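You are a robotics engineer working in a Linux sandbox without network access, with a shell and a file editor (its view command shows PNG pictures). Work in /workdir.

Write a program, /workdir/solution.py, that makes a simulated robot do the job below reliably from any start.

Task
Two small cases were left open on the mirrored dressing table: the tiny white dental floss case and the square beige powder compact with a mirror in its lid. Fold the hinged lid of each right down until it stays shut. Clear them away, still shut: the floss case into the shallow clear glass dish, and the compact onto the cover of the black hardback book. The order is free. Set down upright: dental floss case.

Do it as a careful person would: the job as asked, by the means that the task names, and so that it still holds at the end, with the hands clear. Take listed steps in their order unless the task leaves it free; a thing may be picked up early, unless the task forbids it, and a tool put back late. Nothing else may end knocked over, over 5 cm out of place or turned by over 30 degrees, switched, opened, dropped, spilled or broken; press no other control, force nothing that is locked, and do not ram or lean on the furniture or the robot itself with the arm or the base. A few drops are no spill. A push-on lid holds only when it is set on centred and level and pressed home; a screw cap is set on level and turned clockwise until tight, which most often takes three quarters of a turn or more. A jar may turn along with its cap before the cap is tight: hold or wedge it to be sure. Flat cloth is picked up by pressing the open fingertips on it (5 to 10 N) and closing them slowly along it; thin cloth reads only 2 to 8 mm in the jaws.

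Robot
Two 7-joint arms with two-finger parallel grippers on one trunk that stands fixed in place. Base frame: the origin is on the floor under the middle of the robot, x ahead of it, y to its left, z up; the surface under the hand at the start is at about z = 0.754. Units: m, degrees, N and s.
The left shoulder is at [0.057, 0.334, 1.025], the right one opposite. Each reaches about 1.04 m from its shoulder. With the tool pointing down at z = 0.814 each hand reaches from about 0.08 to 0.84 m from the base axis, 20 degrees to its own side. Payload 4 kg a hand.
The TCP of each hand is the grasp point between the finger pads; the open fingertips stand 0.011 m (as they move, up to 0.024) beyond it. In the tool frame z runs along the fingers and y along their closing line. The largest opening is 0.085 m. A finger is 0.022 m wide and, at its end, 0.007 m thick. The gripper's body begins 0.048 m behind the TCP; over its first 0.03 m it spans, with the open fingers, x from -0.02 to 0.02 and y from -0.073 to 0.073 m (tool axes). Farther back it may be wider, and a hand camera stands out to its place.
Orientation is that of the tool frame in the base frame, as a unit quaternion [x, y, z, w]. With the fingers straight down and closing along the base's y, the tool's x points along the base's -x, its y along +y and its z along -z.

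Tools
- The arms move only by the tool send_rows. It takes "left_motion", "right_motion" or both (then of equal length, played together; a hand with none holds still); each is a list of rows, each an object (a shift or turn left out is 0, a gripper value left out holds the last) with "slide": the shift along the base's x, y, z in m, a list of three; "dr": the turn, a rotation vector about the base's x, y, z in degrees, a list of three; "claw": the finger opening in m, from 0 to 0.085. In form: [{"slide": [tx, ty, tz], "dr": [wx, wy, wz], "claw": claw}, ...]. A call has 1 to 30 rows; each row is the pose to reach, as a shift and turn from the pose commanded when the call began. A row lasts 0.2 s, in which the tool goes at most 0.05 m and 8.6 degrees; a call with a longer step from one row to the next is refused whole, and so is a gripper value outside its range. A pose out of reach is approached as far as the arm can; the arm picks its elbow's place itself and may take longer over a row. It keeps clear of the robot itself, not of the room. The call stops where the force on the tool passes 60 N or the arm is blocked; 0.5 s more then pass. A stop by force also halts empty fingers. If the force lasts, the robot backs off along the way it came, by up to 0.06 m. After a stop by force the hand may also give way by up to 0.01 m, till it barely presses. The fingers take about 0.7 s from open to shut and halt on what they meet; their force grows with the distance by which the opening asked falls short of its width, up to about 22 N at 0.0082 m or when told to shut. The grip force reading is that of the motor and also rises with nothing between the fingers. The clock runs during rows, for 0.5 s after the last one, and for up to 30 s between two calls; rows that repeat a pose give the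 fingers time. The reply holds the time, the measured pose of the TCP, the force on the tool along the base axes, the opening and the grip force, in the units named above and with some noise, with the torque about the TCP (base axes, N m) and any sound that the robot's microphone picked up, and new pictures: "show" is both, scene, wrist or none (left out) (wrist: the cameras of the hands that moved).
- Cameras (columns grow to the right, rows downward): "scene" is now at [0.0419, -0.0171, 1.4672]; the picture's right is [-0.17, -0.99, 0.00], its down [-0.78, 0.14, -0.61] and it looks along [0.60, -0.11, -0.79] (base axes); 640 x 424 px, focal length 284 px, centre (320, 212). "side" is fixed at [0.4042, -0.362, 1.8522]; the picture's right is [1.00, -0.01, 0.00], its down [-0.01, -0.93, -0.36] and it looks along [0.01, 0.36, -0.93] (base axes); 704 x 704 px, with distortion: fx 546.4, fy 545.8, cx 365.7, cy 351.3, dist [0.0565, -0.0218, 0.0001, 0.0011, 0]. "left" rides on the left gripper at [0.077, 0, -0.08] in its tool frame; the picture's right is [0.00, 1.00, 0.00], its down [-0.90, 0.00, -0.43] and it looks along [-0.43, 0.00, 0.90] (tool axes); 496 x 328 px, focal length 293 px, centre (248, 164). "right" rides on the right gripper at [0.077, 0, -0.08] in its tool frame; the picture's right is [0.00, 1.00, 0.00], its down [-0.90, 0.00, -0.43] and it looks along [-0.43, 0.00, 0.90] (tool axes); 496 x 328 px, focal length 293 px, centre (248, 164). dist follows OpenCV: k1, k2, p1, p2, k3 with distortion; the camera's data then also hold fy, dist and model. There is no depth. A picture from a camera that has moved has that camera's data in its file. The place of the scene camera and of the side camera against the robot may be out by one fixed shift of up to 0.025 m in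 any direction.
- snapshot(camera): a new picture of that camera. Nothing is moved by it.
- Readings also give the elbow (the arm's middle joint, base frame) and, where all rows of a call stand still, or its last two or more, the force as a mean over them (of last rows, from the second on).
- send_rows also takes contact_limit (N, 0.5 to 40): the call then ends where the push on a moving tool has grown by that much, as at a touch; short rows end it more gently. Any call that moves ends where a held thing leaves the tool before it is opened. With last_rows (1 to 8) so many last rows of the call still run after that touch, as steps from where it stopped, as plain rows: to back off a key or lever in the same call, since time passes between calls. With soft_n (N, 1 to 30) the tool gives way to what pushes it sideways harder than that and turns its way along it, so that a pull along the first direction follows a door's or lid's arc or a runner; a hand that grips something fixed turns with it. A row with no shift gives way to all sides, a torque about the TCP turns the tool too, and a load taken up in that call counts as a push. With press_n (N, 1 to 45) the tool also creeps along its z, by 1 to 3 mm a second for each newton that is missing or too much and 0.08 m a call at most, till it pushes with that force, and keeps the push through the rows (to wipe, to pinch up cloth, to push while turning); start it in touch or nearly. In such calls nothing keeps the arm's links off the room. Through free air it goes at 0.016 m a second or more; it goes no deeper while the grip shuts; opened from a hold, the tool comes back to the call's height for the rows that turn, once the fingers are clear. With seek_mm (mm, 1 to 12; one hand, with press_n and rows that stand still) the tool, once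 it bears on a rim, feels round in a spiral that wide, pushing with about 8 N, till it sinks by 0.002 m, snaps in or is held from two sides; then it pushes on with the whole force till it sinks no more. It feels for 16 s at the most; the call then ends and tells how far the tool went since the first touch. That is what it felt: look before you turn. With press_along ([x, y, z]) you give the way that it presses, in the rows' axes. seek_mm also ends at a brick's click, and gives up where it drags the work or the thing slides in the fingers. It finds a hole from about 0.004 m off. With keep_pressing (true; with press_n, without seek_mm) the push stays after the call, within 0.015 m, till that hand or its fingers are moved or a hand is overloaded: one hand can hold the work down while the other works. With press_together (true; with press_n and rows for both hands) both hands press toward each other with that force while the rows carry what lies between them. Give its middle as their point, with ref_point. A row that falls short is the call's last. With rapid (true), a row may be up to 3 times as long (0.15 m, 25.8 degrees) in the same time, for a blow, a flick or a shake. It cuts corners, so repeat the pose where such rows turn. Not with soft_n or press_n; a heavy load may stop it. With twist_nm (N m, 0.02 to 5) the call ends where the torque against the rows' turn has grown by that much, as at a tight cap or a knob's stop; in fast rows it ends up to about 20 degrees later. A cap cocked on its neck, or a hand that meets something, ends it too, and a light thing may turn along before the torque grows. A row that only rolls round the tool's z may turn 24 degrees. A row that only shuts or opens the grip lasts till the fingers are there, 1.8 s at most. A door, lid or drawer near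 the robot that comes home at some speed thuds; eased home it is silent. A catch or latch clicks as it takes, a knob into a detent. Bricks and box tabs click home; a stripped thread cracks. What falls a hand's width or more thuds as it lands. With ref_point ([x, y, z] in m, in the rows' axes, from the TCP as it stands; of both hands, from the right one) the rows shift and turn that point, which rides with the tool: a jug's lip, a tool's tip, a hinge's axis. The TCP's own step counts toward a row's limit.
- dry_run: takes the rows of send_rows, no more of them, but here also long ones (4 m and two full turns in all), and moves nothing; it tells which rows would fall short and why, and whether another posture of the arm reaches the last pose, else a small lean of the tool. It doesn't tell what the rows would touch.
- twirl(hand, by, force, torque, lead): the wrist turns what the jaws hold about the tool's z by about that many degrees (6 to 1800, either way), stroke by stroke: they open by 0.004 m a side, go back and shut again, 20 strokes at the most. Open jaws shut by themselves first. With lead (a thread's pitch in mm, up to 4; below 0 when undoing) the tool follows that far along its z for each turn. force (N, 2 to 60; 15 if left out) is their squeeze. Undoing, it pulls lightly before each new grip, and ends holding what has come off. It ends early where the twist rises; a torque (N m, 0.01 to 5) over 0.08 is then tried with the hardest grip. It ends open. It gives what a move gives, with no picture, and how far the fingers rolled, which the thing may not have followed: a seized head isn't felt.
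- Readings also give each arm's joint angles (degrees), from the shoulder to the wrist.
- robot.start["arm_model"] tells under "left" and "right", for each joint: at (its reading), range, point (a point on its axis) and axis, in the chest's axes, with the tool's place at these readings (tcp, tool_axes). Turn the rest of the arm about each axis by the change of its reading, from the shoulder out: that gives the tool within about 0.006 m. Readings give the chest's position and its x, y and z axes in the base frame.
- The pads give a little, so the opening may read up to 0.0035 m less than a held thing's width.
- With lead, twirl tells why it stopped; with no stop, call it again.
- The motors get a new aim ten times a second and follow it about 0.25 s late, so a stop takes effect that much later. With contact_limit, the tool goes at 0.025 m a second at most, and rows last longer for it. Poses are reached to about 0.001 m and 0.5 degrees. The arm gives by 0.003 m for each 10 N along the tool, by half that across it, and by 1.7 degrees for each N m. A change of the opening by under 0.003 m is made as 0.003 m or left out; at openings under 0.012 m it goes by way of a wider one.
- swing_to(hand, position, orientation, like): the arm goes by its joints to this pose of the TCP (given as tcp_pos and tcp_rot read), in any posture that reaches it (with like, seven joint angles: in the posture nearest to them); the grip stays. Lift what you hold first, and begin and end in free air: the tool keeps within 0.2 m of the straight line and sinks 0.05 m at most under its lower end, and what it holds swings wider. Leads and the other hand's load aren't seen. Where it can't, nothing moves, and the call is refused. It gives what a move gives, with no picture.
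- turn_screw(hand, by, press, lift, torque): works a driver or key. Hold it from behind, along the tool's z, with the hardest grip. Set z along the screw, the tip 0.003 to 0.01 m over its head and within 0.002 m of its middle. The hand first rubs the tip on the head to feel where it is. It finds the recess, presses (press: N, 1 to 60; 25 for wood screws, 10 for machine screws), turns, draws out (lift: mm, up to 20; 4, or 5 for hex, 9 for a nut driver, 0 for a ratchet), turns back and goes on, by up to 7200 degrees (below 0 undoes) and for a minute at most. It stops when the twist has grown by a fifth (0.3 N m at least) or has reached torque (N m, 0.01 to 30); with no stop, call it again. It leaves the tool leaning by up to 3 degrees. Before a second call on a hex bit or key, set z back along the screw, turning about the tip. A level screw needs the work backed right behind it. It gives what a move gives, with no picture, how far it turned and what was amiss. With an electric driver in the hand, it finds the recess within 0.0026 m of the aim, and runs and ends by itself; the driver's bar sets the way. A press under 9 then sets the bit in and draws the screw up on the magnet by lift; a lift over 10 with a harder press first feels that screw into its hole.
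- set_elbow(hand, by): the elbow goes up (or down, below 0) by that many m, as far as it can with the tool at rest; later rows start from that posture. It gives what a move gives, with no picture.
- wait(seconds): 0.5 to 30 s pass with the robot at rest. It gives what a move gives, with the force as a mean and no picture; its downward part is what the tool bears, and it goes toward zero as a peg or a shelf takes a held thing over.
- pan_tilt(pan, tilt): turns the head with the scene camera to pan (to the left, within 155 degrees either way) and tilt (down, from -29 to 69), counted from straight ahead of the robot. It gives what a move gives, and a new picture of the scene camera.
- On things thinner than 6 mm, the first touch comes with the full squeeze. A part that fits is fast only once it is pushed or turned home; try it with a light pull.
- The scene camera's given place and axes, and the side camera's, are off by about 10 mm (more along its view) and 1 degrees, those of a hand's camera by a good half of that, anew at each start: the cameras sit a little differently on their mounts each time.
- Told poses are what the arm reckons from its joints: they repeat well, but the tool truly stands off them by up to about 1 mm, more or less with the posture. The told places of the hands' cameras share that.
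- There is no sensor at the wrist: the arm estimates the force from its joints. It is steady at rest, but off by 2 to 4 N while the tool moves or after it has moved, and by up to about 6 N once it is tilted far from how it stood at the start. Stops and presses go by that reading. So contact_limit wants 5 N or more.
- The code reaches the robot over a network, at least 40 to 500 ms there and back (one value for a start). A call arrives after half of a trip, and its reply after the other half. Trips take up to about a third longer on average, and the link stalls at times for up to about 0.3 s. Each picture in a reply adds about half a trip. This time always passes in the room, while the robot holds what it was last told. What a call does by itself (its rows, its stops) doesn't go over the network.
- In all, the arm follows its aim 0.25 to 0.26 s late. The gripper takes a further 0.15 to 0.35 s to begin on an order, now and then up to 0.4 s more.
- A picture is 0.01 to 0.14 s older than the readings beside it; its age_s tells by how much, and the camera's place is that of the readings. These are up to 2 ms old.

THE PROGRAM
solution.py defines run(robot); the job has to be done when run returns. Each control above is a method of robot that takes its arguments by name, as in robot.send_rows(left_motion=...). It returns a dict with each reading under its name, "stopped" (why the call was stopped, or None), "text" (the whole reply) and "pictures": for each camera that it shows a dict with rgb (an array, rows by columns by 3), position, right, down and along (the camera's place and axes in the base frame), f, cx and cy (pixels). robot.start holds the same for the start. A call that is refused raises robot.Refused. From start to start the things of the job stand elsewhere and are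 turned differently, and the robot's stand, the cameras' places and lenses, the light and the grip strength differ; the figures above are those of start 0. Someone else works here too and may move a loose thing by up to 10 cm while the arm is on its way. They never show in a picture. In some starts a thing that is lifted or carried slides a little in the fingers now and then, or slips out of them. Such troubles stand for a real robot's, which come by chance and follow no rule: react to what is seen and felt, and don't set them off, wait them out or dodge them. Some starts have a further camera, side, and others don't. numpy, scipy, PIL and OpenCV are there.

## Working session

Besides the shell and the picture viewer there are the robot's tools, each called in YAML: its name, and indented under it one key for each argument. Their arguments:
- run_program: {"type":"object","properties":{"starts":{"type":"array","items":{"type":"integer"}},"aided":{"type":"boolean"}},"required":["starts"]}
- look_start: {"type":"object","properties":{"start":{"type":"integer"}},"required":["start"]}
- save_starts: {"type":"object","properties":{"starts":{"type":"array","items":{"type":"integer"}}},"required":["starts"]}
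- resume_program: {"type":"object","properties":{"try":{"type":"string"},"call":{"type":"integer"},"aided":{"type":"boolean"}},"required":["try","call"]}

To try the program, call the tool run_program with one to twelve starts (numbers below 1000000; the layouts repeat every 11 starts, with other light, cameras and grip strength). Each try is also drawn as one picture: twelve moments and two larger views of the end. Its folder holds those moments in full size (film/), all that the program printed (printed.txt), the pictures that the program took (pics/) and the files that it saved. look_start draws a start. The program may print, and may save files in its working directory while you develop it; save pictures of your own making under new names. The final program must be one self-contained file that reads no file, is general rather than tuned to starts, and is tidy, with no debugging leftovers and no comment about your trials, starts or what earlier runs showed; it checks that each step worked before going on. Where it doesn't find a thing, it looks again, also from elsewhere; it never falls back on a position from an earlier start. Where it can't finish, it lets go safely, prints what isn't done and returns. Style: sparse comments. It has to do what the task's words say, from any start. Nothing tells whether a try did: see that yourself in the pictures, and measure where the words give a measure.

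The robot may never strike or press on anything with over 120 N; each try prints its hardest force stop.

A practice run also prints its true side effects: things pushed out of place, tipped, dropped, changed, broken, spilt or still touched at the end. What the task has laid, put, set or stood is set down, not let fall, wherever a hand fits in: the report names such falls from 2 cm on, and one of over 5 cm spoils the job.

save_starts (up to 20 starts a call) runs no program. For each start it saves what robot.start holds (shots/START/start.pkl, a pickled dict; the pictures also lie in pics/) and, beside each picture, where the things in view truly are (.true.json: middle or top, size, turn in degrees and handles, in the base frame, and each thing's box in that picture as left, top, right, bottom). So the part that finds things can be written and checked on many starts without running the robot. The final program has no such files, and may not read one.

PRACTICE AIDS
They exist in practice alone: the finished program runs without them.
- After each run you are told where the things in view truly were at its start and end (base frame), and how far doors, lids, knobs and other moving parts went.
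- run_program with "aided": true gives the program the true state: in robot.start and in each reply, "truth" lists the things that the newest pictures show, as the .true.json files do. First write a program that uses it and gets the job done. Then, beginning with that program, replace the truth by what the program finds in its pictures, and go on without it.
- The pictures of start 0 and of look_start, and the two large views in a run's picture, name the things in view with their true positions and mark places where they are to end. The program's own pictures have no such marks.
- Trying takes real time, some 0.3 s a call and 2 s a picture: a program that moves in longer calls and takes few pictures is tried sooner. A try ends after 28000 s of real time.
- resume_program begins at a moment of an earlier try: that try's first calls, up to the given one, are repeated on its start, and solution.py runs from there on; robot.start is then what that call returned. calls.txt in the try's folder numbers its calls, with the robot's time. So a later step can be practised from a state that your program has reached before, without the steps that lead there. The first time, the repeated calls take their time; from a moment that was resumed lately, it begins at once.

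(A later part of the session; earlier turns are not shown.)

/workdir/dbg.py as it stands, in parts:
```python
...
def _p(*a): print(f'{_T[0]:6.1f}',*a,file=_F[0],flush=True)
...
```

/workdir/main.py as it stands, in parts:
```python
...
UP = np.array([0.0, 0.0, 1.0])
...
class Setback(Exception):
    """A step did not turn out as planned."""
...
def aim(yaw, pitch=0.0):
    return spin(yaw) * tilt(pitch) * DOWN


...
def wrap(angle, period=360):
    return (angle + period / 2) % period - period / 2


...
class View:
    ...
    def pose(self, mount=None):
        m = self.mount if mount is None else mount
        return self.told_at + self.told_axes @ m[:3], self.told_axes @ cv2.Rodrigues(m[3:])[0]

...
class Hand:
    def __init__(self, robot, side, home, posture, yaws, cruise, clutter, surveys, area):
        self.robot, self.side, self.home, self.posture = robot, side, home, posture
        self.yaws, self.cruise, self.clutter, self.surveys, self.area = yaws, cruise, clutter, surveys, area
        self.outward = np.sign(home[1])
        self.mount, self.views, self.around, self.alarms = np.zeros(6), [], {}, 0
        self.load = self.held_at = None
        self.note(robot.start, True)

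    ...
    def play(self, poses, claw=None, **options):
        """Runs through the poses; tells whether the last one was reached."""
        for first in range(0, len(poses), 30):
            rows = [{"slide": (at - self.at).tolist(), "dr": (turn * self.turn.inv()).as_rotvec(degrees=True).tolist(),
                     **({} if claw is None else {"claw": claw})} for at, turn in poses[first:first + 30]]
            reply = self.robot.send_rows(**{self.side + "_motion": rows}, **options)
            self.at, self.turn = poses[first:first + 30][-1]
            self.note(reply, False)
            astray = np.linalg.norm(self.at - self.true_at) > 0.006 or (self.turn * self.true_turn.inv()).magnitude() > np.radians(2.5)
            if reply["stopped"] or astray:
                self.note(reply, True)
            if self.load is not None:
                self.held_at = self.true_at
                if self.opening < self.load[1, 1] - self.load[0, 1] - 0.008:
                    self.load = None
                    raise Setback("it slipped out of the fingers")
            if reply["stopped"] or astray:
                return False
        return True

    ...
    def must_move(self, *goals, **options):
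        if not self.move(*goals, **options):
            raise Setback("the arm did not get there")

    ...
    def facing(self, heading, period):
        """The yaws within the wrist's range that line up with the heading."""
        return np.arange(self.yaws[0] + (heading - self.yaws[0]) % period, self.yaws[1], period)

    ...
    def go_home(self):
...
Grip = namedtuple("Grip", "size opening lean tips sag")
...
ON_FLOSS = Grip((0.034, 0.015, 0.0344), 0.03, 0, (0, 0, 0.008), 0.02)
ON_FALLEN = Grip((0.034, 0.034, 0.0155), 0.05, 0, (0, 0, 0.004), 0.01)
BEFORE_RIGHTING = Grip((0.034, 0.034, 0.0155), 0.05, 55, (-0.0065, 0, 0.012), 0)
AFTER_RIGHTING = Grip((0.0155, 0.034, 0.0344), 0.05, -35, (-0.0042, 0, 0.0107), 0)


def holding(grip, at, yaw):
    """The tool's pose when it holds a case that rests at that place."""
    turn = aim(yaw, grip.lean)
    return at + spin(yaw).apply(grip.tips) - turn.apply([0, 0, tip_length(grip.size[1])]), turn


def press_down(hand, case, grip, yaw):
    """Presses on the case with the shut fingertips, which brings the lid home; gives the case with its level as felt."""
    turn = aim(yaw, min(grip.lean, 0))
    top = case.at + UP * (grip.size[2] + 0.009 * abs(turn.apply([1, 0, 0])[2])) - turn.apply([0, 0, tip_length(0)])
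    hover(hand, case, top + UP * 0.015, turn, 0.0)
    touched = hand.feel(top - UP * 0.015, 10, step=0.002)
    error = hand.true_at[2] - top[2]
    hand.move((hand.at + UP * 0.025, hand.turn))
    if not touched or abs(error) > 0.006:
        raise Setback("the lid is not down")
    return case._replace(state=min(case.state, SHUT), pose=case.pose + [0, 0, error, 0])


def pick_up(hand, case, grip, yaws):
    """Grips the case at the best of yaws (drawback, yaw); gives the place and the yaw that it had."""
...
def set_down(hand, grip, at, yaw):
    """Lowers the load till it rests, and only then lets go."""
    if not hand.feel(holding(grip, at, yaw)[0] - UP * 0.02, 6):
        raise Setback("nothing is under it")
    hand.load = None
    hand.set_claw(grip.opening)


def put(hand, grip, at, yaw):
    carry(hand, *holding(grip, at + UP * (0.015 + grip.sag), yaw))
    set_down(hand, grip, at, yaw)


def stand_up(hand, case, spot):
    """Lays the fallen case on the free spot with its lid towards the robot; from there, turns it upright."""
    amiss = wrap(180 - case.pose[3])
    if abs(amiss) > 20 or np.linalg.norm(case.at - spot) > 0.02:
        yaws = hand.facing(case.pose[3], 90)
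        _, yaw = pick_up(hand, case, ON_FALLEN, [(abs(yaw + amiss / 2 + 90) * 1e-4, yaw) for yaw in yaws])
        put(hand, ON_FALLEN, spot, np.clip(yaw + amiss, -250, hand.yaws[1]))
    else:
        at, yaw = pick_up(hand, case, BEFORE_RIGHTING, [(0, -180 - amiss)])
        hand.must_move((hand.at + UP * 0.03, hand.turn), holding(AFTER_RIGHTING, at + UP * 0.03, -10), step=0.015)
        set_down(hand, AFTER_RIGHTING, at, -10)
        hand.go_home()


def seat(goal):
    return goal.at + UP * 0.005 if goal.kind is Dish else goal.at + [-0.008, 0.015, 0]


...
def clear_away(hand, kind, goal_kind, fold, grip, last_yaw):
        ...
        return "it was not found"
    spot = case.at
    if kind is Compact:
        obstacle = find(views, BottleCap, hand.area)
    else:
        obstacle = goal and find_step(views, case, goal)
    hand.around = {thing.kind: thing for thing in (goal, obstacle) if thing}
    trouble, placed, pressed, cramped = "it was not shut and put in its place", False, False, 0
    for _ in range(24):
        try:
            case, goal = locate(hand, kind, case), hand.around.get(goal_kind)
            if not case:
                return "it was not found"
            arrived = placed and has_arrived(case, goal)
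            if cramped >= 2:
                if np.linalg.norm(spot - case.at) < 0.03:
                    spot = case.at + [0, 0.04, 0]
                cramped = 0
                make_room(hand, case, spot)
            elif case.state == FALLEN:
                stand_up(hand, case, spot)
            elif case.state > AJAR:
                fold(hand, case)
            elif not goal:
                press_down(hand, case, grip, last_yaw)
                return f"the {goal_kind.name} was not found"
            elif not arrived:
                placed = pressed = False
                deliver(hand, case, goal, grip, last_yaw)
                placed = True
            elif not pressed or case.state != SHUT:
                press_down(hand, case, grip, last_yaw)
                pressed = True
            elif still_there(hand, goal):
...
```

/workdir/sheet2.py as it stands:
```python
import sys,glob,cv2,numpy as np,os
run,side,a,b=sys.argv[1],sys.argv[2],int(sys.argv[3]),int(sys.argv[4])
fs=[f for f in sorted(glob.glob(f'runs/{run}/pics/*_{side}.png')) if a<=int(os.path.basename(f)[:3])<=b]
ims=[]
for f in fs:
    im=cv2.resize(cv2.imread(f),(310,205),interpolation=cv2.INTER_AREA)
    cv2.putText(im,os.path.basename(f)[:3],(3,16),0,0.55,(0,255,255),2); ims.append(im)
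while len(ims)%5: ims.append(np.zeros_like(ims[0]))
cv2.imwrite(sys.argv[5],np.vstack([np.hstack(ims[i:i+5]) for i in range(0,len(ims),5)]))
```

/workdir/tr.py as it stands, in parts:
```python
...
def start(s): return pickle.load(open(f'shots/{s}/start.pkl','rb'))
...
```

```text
truly, at the start (base frame, m): floss case lid middle [0.534, -0.187, 0.781], turned to 100.7 degrees (shut 0.0, open 115.0); powder compact lid middle [0.593, 0.368, 0.845], turned to 100.0 degrees (shut 0.0, open 125.0); dental floss case middle [0.534, -0.17, 0.767], turned -178.0 degrees; crystal dish middle [0.509, -0.394, 0.816], turned 160.0 degrees; powder compact middle [0.55, 0.37, 0.805], turned 177.0 degrees; black hardback book middle [0.786, 0.39, 0.878], turned 180.0 degrees; bottle cap middle [0.635, 0.33, 0.932], turned -150.0 degrees; splash mask bottle middle [0.635, 0.33, 0.867], turned -150.0 degrees; jar lid middle [0.666, 0.368, 0.829], turned -90.0 degrees; small glass jar middle [0.666, 0.368, 0.816], turned -90.0 degrees; torn-off sachet strip middle [0.607, -0.064, 0.754], its own corners [[0.654, -0.043, 0.754], [0.549, -0.061, 0.754], [0.547, -0.085, 0.754], [0.67, -0.063, 0.754]], 100% lying open; jar lid middle [0.649, 0.161, 0.774], turned -90.0 degrees; torn mask sachet middle [0.57, 0.055, 0.758], its own corners [[0.64, -0.01, 0.757], [0.644, 0.115, 0.757], [0.503, 0.119, 0.76], [0.497, -0.005, 0.759]], 100% lying open; black jar middle [0.649, 0.161, 0.766], turned -90.0 degrees; gold beaded ring middle [0.74, 0.162, 0.837], turned 180.0 degrees; used backing paper middle [0.594, 0.051, 0.763], its own corners [[0.531, 0.093, 0.764], [0.545, 0.095, 0.764], [0.583, -0.001, 0.765], [0.568, -0.003, 0.761]], 58% lying open
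truly, at the end (base frame, m): floss case lid middle [0.509, -0.395, 0.834], turned to -0.0 degrees (shut 0.0, open 115.0); powder compact lid middle [0.779, 0.406, 0.901], turned to -0.0 degrees (shut 0.0, open 125.0); dental floss case middle [0.509, -0.395, 0.818], turned 150.0 degrees; crystal dish middle [0.509, -0.394, 0.816], turned 160.0 degrees; powder compact middle [0.779, 0.406, 0.892], turned -165.0 degrees; black hardback book middle [0.787, 0.39, 0.878], turned 180.0 degrees; bottle cap middle [0.635, 0.33, 0.932], turned -150.0 degrees; splash mask bottle middle [0.635, 0.33, 0.867], turned -150.0 degrees; jar lid middle [0.666, 0.368, 0.829], turned -90.0 degrees; small glass jar middle [0.666, 0.368, 0.816], turned -90.0 degrees; torn-off sachet strip middle [0.607, -0.064, 0.754], its own corners [[0.654, -0.043, 0.754], [0.549, -0.061, 0.754], [0.547, -0.085, 0.754], [0.67, -0.063, 0.754]], 100% lying open; jar lid middle [0.615, 0.59, 0.839], turned -90.0 degrees; bamboo stirrer middle [0.49, 0.61, 0.803], turned 3.0 degrees; jar lid middle [0.649, 0.161, 0.774], turned -90.0 degrees; book cover middle [0.788, 0.39, 0.886], turned to -0.0 degrees (shut 0.0, open 175.0); black jar middle [0.649, 0.161, 0.766], turned -90.0 degrees
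truly, parts that move: floss case lid turns from 0 (shut) to 115 (open) degrees: 100.7 at the start, -0 to 101.1 on the way, -0 at the end; powder compact lid turns from 0 (shut) to 125 (open) degrees: 100 at the start, -0 to 100 on the way, -0 at the end; book cover turns from 0 (shut) to 175 (open) degrees: -0 at the start, -0 to -0 on the way, -0 at the end; dressing table wide drawer slides from 0 (shut) to 257 (open) mm: 0 at the start, 0 to 0 on the way, 0 at the end; dressing table top right drawer slides from 0 (shut) to 273 (open) mm: 0 at the start, 0 to 0 on the way, 0 at the end; dressing table second right drawer slides from 0 (shut) to 273 (open) mm: 0 at the start, 0 to 0 on the way, 0 at the end; jewelry box top drawer slides from 0 (shut) to 95 (open) mm: 0 at the start, 0 to 0 on the way, 0 at the end; dressing table top left drawer slides from 0 (shut) to 273 (open) mm: 0 at the start, 0 to 0 on the way, 0 at the end
The floss case is shut and in its place.
The powder compact is shut and in its place.

start 1311: the program ran to its end; ended at 451 s after 177 calls; force stops 0; side effects: floss case tipped; picture: runs/023_start1311/film.png
truly, at the start (base frame, m): floss case lid middle [0.511, -0.038, 0.781], turned to 100.7 degrees (shut 0.0, open 115.0); powder compact lid middle [0.536, 0.385, 0.845], turned to 100.0 degrees (shut 0.0, open 125.0); dental floss case middle [0.511, -0.055, 0.767], turned -1.0 degrees; crystal dish middle [0.577, -0.376, 0.816], turned -41.0 degrees; powder compact middle [0.509, 0.352, 0.805], turned -129.0 degrees; black hardback book middle [0.786, 0.39, 0.878], turned 180.0 degrees; bottle cap middle [0.635, 0.33, 0.932], turned -150.0 degrees; splash mask bottle middle [0.635, 0.33,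 0.867], turned -150.0 degrees; jar lid middle [0.666, 0.368, 0.829], turned -90.0 degrees; small glass jar middle [0.666, 0.368, 0.816], turned -90.0 degrees; jar lid middle [0.649, 0.161, 0.774], turned -90.0 degrees; black jar middle [0.649, 0.161, 0.766], turned -90.0 degrees; gold bead bracelet middle [0.759, 0.223, 0.839], turned -140.0 degrees; gold beaded ring middle [0.74, 0.162, 0.837], turned 180.0 degrees; book cover middle [0.788, 0.39, 0.886], turned to -0.0 degrees (shut 0.0, open 175.0); torn mask sachet middle [0.57, 0.055, 0.758], its own corners [[0.64, -0.01, 0.757], [0.644, 0.115, 0.757], [0.503, 0.119, 0.76], [0.497, -0.005, 0.759]], 100% lying open
truly, at the end (base frame, m): floss case lid middle [0.577, -0.377, 0.81], turned to -0.0 degrees (shut 0.0, open 115.0); powder compact lid middle [0.779, 0.405, 0.901], turned to -0.0 degrees (shut 0.0, open 125.0); dental floss case middle [0.577, -0.377, 0.825], turned 150.0 degrees; crystal dish middle [0.577, -0.376, 0.816], turned -41.0 degrees; powder compact middle [0.779, 0.405, 0.892], turned -165.0 degrees; black hardback book middle [0.787, 0.39, 0.878], turned 180.0 degrees; bottle cap middle [0.635, 0.33, 0.932], turned -150.0 degrees; splash mask bottle middle [0.635, 0.33, 0.867], turned -150.0 degrees; jar lid middle [0.666, 0.368, 0.829], turned -90.0 degrees; small glass jar middle [0.666, 0.368, 0.816], turned -90.0 degrees; torn-off sachet strip middle [0.607, -0.064, 0.754], its own corners [[0.654, -0.043, 0.754], [0.549, -0.061, 0.754], [0.547, -0.085, 0.754], [0.67, -0.063, 0.754]], 100% lying open; bamboo stirrer middle [0.49, 0.61, 0.803], turned 3.0 degrees; jar lid middle [0.615, 0.59, 0.839], turned -90.0 degrees; jar lid middle [0.649, 0.161, 0.774], turned -90.0 degrees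; book cover middle [0.788, 0.39, 0.886], turned to -0.0 degrees (shut 0.0, open 175.0); black jar middle [0.649, 0.161, 0.766], turned -90.0 degrees
truly, parts that move: floss case lid turns from 0 (shut) to 115 (open) degrees: 100.7 at the start, -0 to 100.8 on the way, -0 at the end; powder compact lid turns from 0 (shut) to 125 (open) degrees: 100 at the start, -0 to 100 on the way, -0 at the end; book cover turns from 0 (shut) to 175 (open) degrees: -0 at the start, -0 to -0 on the way, -0 at the end; dressing table wide drawer slides from 0 (shut) to 257 (open) mm: 0 at the start, 0 to 0 on the way, 0 at the end; dressing table top right drawer slides from 0 (shut) to 273 (open) mm: 0 at the start, 0 to 0 on the way, 0 at the end; dressing table second right drawer slides from 0 (shut) to 273 (open) mm: 0 at the start, 0 to 0 on the way, 0 at the end; jewelry box top drawer slides from 0 (shut) to 95 (open) mm: 0 at the start, 0 to 0 on the way, 0 at the end; dressing table top left drawer slides from 0 (shut) to 273 (open) mm: 0 at the start, 0 to 0 on the way, 0 at the end
The floss case is shut and in its place.
The powder compact is shut and in its place.
```

```bash
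cd /workdir && ls runs/023_start1311/pics | grep right.png | tr '\n' ' '; echo; ls runs/023_start1311/pics | grep left.png | tr '\n' ' '; echo; ls runs/023_start1301/pics | grep right.png | tr '\n' ' '; echo; ls runs/023_start1301/pics | grep left.png | tr '\n' ' '; python sheet2.py 023_start1311 right 42 150 v/a.png
```

```text
000_right.png 006_right.png 008_right.png 009_right.png 010_right.png 012_right.png 013_right.png 014_right.png 016_right.png 017_right.png 018_right.png 020_right.png 021_right.png 022_right.png 025_right.png 031_right.png 032_right.png 034_right.png 035_right.png 038_right.png 044_right.png 045_right.png 047_right.png 048_right.png 056_right.png 058_right.png 059_right.png 060_right.png 062_right.png 069_right.png 072_right.png 073_right.png 074_right.png 075_right.png 083_right.png 085_right.png 086_right.png 087_right.png 089_right.png 096_right.png 098_right.png 101_right.png 102_right.png 103_right.png 104_right.png 105_right.png 107_right.png 108_right.png 115_right.png 117_right.png 119_right.png 121_right.png 122_right.png 123_right.png 124_right.png 125_right.png 126_right.png 133_right.png 135_right.png 141_right.png 142_right.png 143_right.png 144_right.png 150_right.png 151_right.png 152_right.png 
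000_left.png 157_left.png 158_left.png 159_left.png 160_left.png 161_left.png 162_left.png 164_left.png 165_left.png 166_left.png 167_left.png 168_left.png 169_left.png 172_left.png 177_left.png 178_left.png 180_left.png 181_left.png 187_left.png 190_left.png 191_left.png 197_left.png 198_left.png 199_left.png 200_left.png 206_left.png 207_left.png 208_left.png 
000_right.png 007_right.png 009_right.png 010_right.png 012_right.png 013_right.png 014_right.png 016_right.png 018_right.png 019_right.png 020_right.png 022_right.png 023_right.png 024_right.png 027_right.png 034_right.png 036_right.png 037_right.png 038_right.png 041_right.png 048_right.png 050_right.png 051_right.png 052_right.png 060_right.png 063_right.png 065_right.png 067_right.png 068_right.png 069_right.png 071_right.png 072_right.png 073_right.png 075_right.png 076_right.png 077_right.png 078_right.png 080_right.png 081_right.png 084_right.png 090_right.png 091_right.png 092_right.png 093_right.png 095_right.png 096_right.png 097_right.png 104_right.png 106_right.png 112_right.png 113_right.png 115_right.png 116_right.png 123_right.png 134_right.png 135_right.png 136_right.png 137_right.png 144_right.png 146_right.png 147_right.png 153_right.png 154_right.png 155_right.png 156_right.png 162_right.png 163_right.png 164_right.png 
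000_left.png 169_left.png 170_left.png 171_left.png 172_left.png 173_left.png 174_left.png 176_left.png 177_left.png 178_left.png 179_left.png 180_left.png 181_left.png 184_left.png 189_left.png 190_left.png 191_left.png 193_left.png 199_left.png 201_left.png 207_left.png 208_left.png 209_left.png 210_left.png 216_left.png 217_left.png 218_left.png 
```

View /workdir/v/a.png

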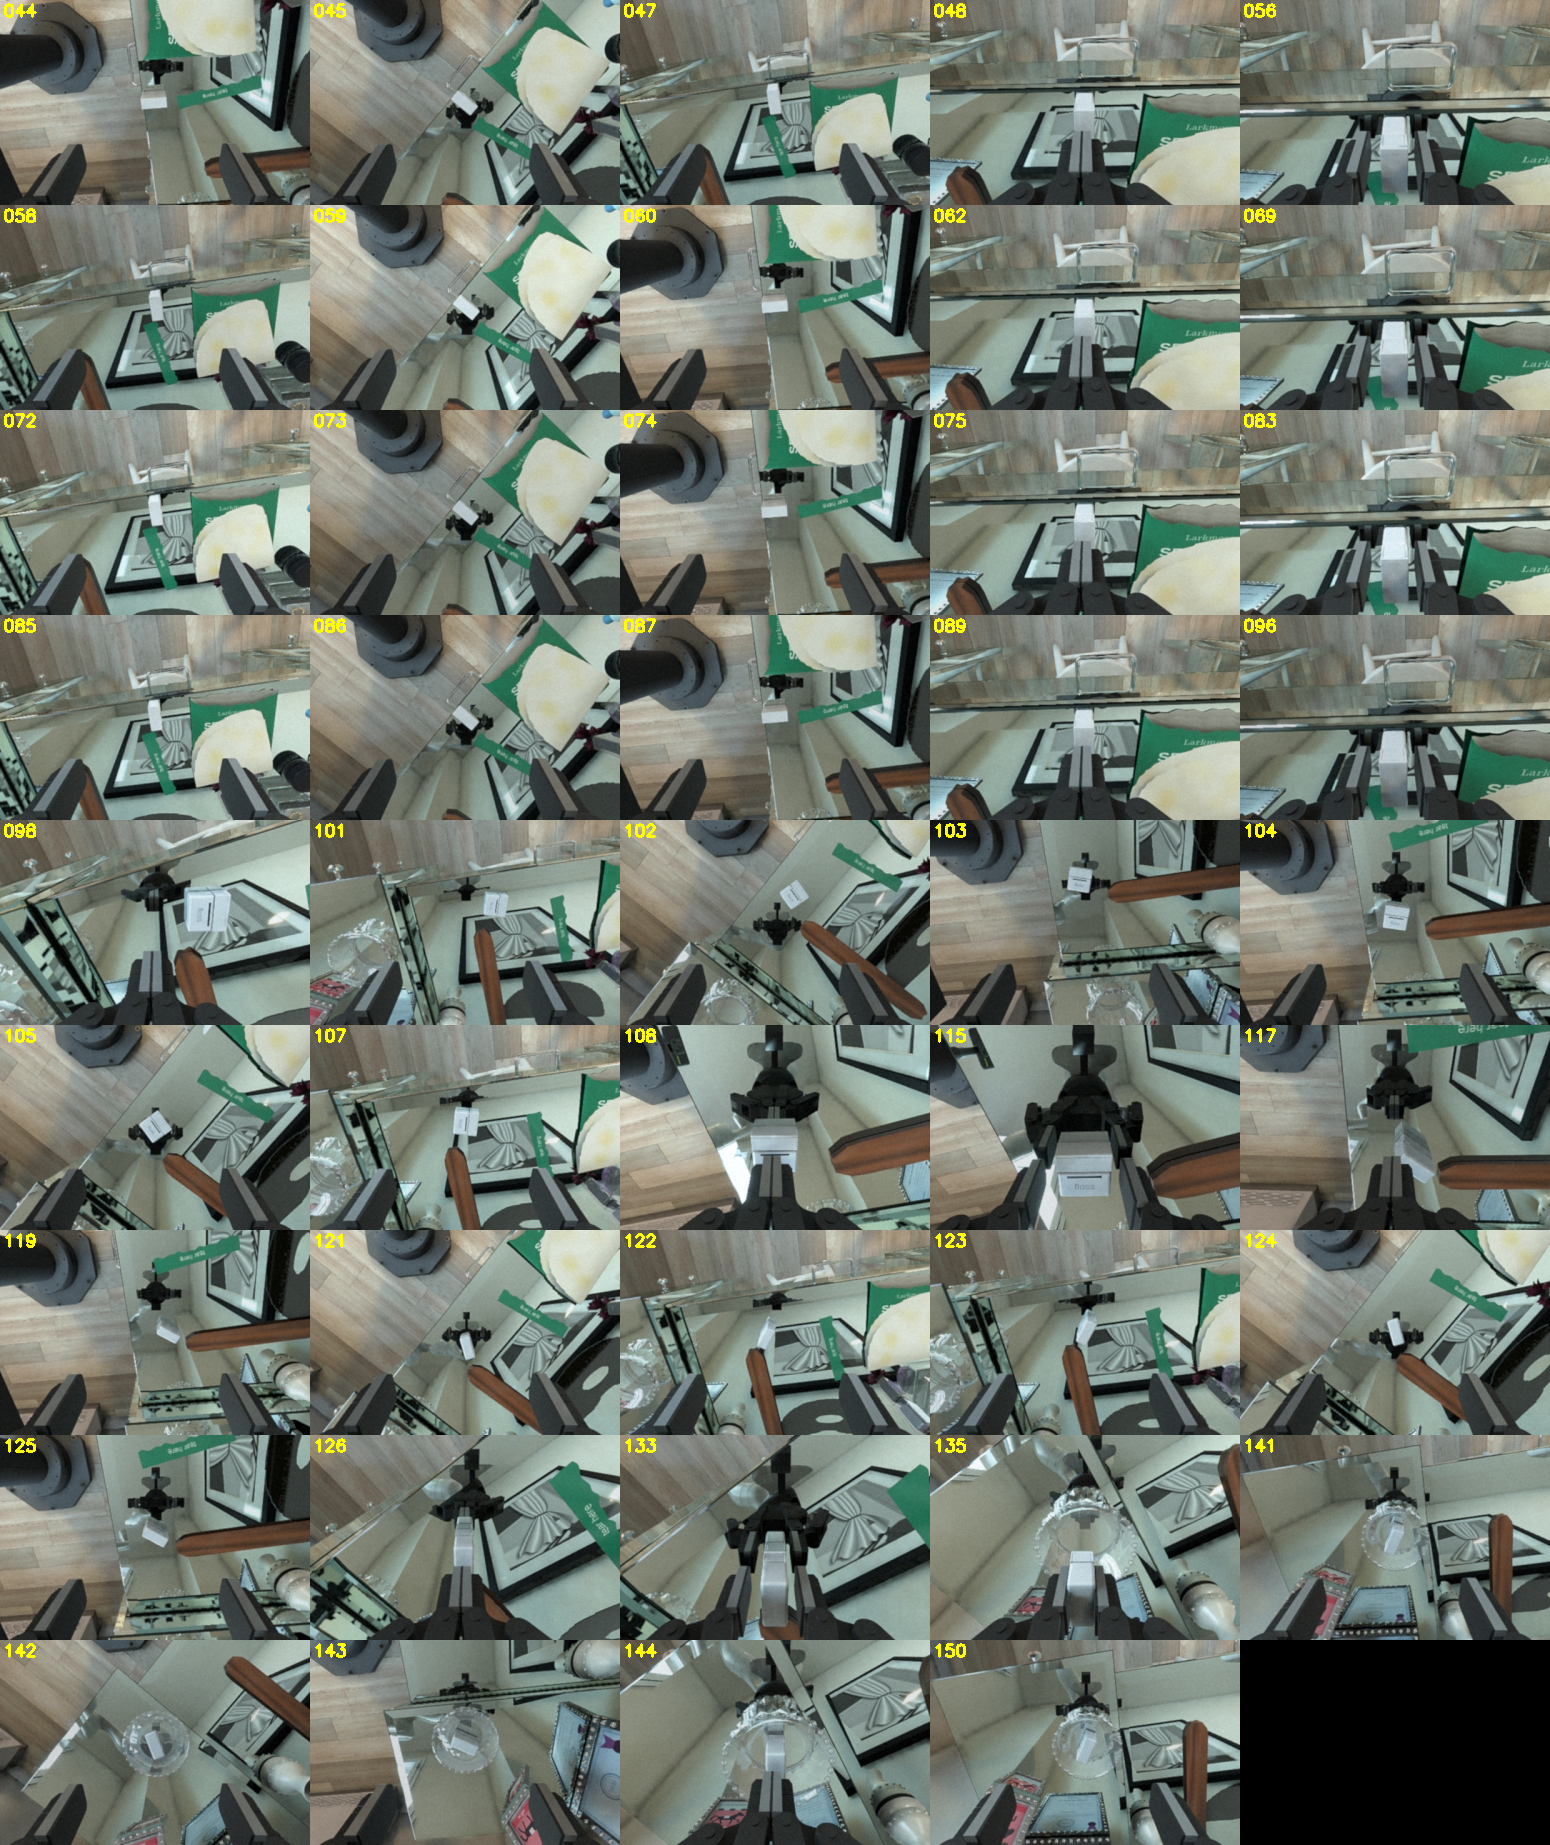

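```bash
cd /workdir && python sheet2.py 023_start1301 right 60 137 v/a.png; cat dbg.py; cat lv.sh ev.sh
```

```text
# ---- development only ----
import pickle as _pk, time as _tm, traceback as _tb
_LOG=[]; _K={}; _F=[None]; _T=[0]
def _p(*a): print(f'{_T[0]:6.1f}',*a,file=_F[0],flush=True)
def _r(x,n=4): return np.round(np.array(x,float),n).tolist()
_NAMES={'floss case':('dental floss case','floss case lid',-90),'powder compact':('powder compact','powder compact lid',0),'glass dish':('crystal dish',None,0),'black book':('black hardback book',None,0),'bottle':('bottle cap',None,0)}
def _tr(kind):
    n,l,off=_NAMES[kind.name]; t=_K.get(n)
    return '' if not t else f"| true {t['centre']} h={wrap(t['yaw']+off):.0f} tilt={t['tilt']} z={t['foot_top_z']} lid={_K.get(l,{}).get('now')}"
def _d(t): return None if not t else f"state={t.state} {_r(t.pose[:3])} h={wrap(t.pose[3]):.1f} sc={t.score:.2f} ev={t.evidence*1000:.0f}"
class _Rb:
    def __init__(s,r): s.r=r; s.start=r.start; s.Refused=r.Refused; s.n=0
    def __getattr__(s,k):
        def f(**kw):
            try: r=getattr(s.r,k)(**kw)
            except s.r.Refused as e: _p('REFUSED',k,e); raise
            s.n+=1; _T[0]=r.get('time_s',_T[0])
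            for t in r.get('truth') or []: _K[t['name']]=t
            side='left' if 'left_motion' in kw or kw.get('hand')=='left' or kw.get('camera')=='left' else 'right'
            if k!='dry_run':
                _p(f'  #{s.n}',k[:5],side[0],len(kw.get(side+'_motion',[])),'at',r[side+'_tcp_pos'],'F',r[side+'_wrist_force'],'w',r[side+'_grip_width'],'j',[round(v) for v in r[side+'_joint angles']][3:],*([ 'STOP:',r['stopped']] if r['stopped'] else []),*(['HEARD:',r['heard']] if r.get('heard') else []))
            return r
        return f
_view=Hand.view
def _v(s):
    v=_view(s); v.idx=len(_LOG)
    _LOG.append(dict(hand=s.side,pic=s.reply['pictures'][s.side],screens=v.screens,mount=s.mount,truth=dict(_K),t=_T[0],pos=s.true_at,rot=s.true_turn.as_quat(),w=s.opening)); return v
Hand.view=_v
_find=find
def find(views,kind,area,last=None):
    t=_find(views,kind,area,last); _p('FIND',kind.name,[v.idx for v in views],_d(t),_tr(kind)); return t
_fit=fit; _LF=[None]
def fit(*a,**k):
    _LF[0]=_fit(*a,**k); return _LF[0]
_st=still_there
def still_there(hand,thing,*a):
    ok=_st(hand,thing,*a); _p('CHECK',thing.kind.name,len(_LOG)-1,ok,_d(_LF[0]),'shift',_r((_LF[0].pose-thing.pose)*[1e3,1e3,1e3,1],1),_tr(thing.kind)); return ok
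def _wrapf(name):
    f=globals()[name]
    def g(*a,**k):
        _p('>>',name)
        try: return f(*a,**k)
        except Setback as e: _p('!!',name,e); raise
    globals()[name]=g
for _n in ('fold_floss','fold_compact','press_down','pick_up','carry','set_down','stand_up','make_room'):
    if _n in globals(): _wrapf(_n)
_run=run
def run(robot):
    _F[0]=open('log.txt','w')
    try: _run(_Rb(robot))
    except Exception: _tb.print_exc(file=_F[0]); raise
    finally:
        _pk.dump(_LOG,open('log.pkl','wb')); _F[0].close()
#!/bin/bash
# lv.sh run from to : condensed log
sed -E 's/STOP: stopped in row [0-9]+ \((left|right) hand\): /STOP /; s/the force on the tool changed by as much.*tool got/touch/; s/send_ //; s/state=//; s/ ev=[-0-9]+//; s/tilt=0 //; s/floss case/floss/; s/powder compact/compact/' runs/$1/log.txt | awk -v a=${2:-0} -v b=${3:-9999} '$1>=a && $1<=b' | cut -c1-175
#!/bin/bash
# ev.sh run-prefix : events only
for d in runs/$1*; do echo "== ${d#runs/}: $(tail -1 $d/log.txt | awk '{print $1}') s"; ./lv.sh ${d#runs/} | grep '!!\|False\|None\||.*tilt=[0-9]\|stand_up\|make_room\|REFUSED\|Error\|left the tool' | grep -v 'FIND [gb].*lid=None\|CHECK [gb].* True' | cut -c1-170 | head -${2:-14}; done
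```

View /workdir/v/a.png

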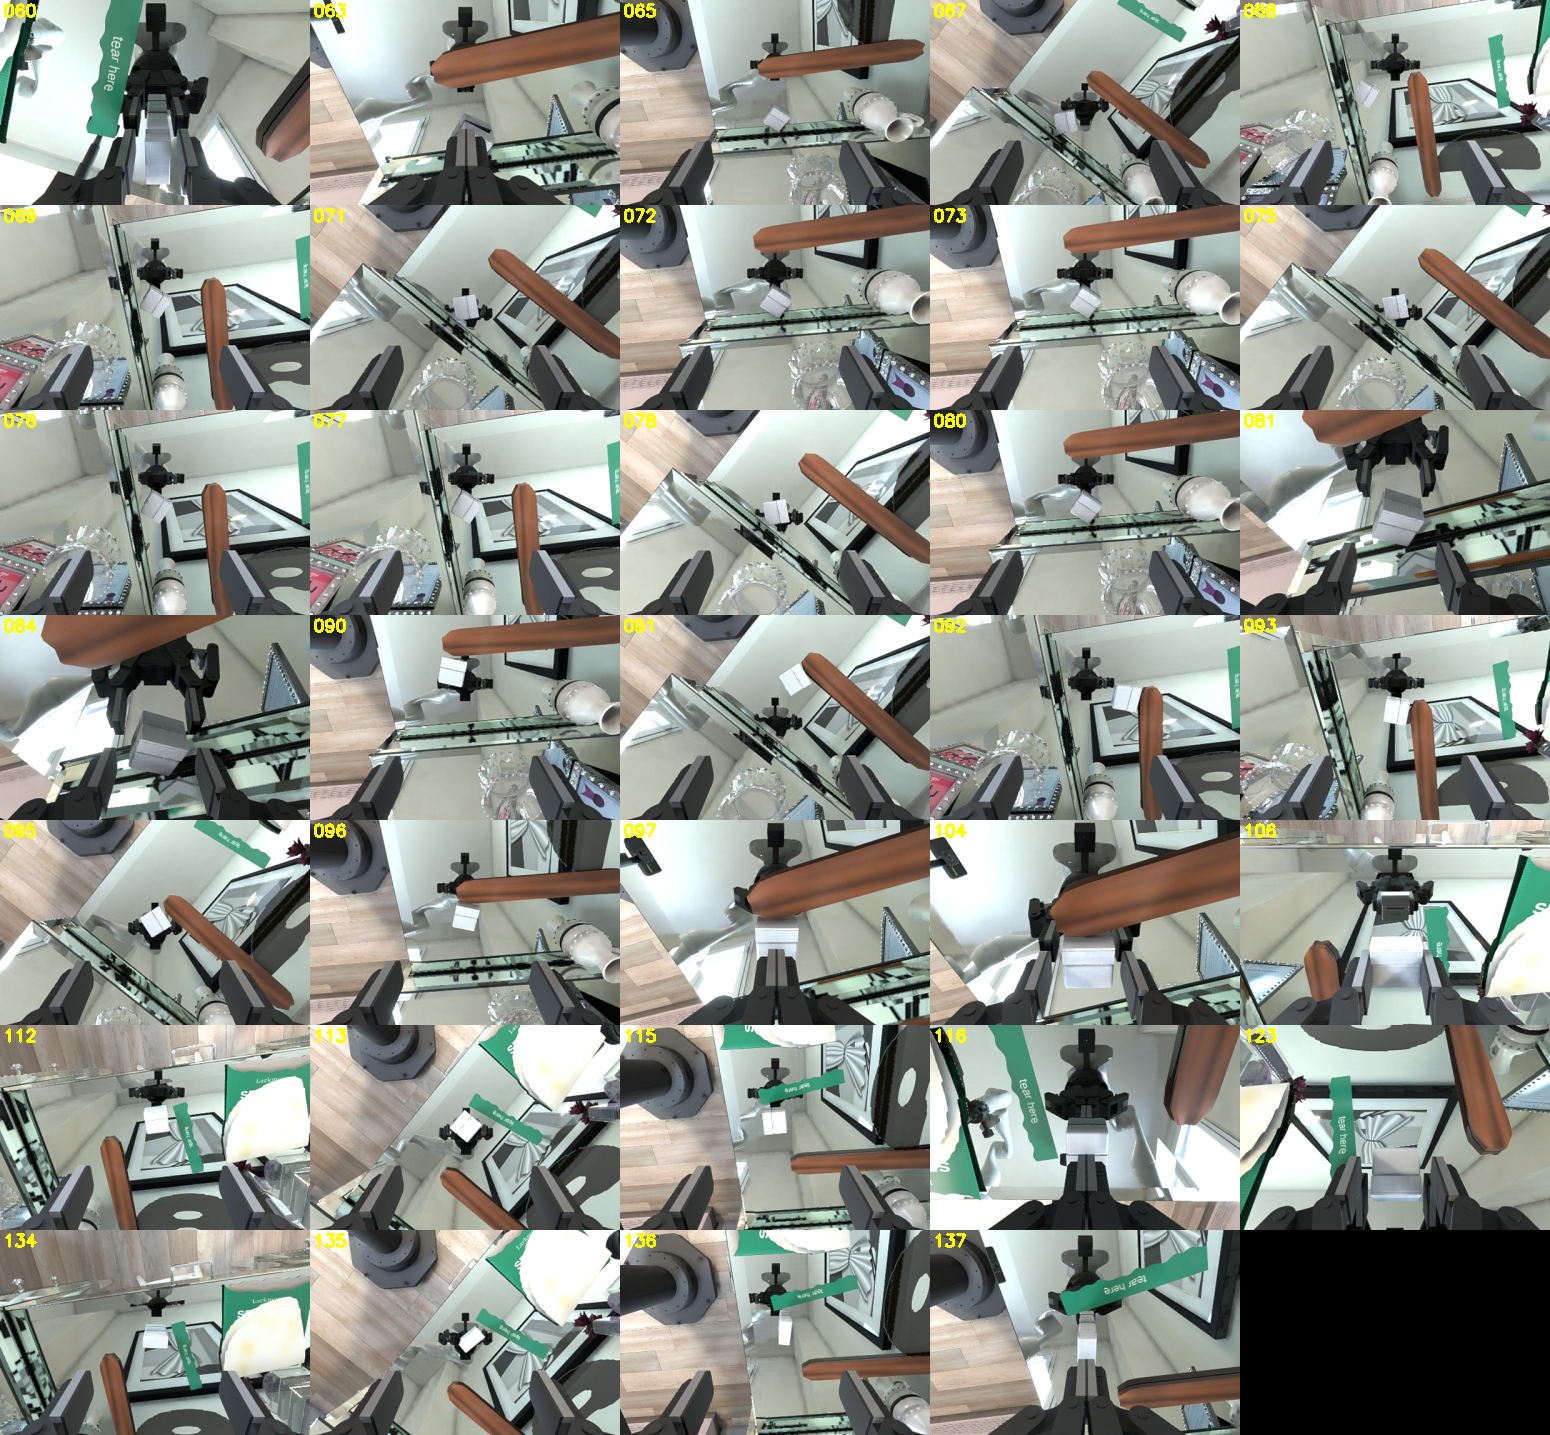

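```bash
cd /workdir && python - <<'E'
s=open('main.py').read()
def rep(a,b):
    global s
    assert s.count(a)==1,(s.count(a),a)
    s=s.replace(a,b)
rep("""        self.load = self.held_at = None
""","""        self.load, self.held_at, self.dropped = None, None, False
""")
rep("""                    self.load = None
                    raise Setback("it slipped out of the fingers")""","""                    self.load, self.dropped = None, True
                    raise Setback("it slipped out of the fingers")""")
rep("""    turn = aim(yaw, min(grip.lean, 0))
""","""    turn = aim(yaw, grip.lean if case.kind is Compact else 0)
""")
rep("""BEFORE_RIGHTING = Grip((0.034, 0.034, 0.0155), 0.05, 55, (-0.0065, 0, 0.012), 0)
AFTER_RIGHTING = Grip((0.0155, 0.034, 0.0344), 0.05, -35, (-0.0042, 0, 0.0107), 0)
""","""# One and the same hold on the floss case, a quarter turn apart.
LYING = Grip((0.034, 0.034, 0.0155), 0.05, 55, (-0.0065, 0, 0.012), 0)
STANDING = Grip((0.0155, 0.034, 0.0344), 0.05, -35, (-0.0042, 0, 0.0107), 0)
""")
a=s.index("def stand_up("); b=s.index("def seat(")
s=s[:a]+'''def quarter_turn(hand, case, first_grip, first_yaw, last_grip, last_yaw):
    at, _ = pick_up(hand, case, first_grip, [(0, first_yaw)])
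    hand.must_move((hand.at + UP * 0.03, hand.turn), holding(last_grip, at + UP * 0.03, last_yaw), step=0.015)
    set_down(hand, last_grip, at, last_yaw)
    hand.go_home()


def stand_up(hand, case, spot):
    """Brings the fallen case to the free spot with its lid towards the robot; from there, turns it upright."""
    amiss = wrap(180 - case.pose[3])
    if abs(amiss) > 20 or np.linalg.norm(case.at - spot) > 0.02:
        yaws = hand.facing(case.pose[3], 90)
        _, yaw = pick_up(hand, case, ON_FALLEN, [(abs(yaw + amiss / 2 + 90) * 1e-4, yaw) for yaw in yaws])
        put(hand, ON_FALLEN, spot, np.clip(yaw + amiss, -250, hand.yaws[1]))
    else:
        quarter_turn(hand, case, LYING, -180 - amiss, STANDING, -10)
        hand.dropped = False


def lay_down(hand, case, spot):
    """A dropped case may stand on any edge; laid flat on the free spot, it shows by its seam where the lid is."""
    amiss = wrap(-10 - case.pose[3], 180)
    if abs(amiss) > 15 or np.linalg.norm(case.at - spot) > 0.02:
        pick_up(hand, case, ON_FLOSS, [(abs(yaw + 100) * 1e-4, yaw) for yaw in hand.facing(case.pose[3] + 90, 180)])
        put(hand, ON_FLOSS, spot, -100)
    else:
        quarter_turn(hand, case, STANDING, -10 - amiss, LYING, -180)


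'''+s[b:]
rep("""                fold(hand, case)
            elif not goal:""","""                fold(hand, case)
            elif kind is Floss and hand.dropped:
                lay_down(hand, case, spot)
            elif not goal:""")
rep("for _ in range(24):","for _ in range(32):")
open('main.py','w').write(s)
d=open('dbg.py').read().replace("'stand_up','make_room'","'stand_up','lay_down','quarter_turn','make_room'")
open('dbg.py','w').write(d)
E
grep -n "RIGHTING" main.py
cat > hack_flip.py <<'E'


# dev: after the lid is shut, pretend a drop; spoil the first righting so that it stands on another edge; pretend a drop again
_S=dict(n=0,first=True)
_dl=deliver
def deliver(hand,case,*a):
    if case.kind is Floss and _S['first']:
        _S['first']=False; hand.dropped=True; raise Setback('pretend drop')
    return _dl(hand,case,*a)
_su=stand_up
def stand_up(hand,case,spot):
    if _S['n']==0:
        _S.setdefault('off',[90,180,270][int(abs(hand.robot.start['right_tcp_pos'][0])*1e4)%3]); _p('OFFSET',_S['off'])
        _su(hand,case._replace(pose=case.pose+[0,0,0,_S['off']]),spot)
        if not hand.dropped: _S['n']=1; hand.dropped=True
    else: _su(hand,case,spot)
_ca=clear_away
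def clear_away(hand,kind,*a):
    return _ca(hand,kind,*a) if kind is Floss else 'skipped'
E
cat main.py dbg.py hack_flip.py > solution.py; python -c "import solution"
```

```text
(no output)
```

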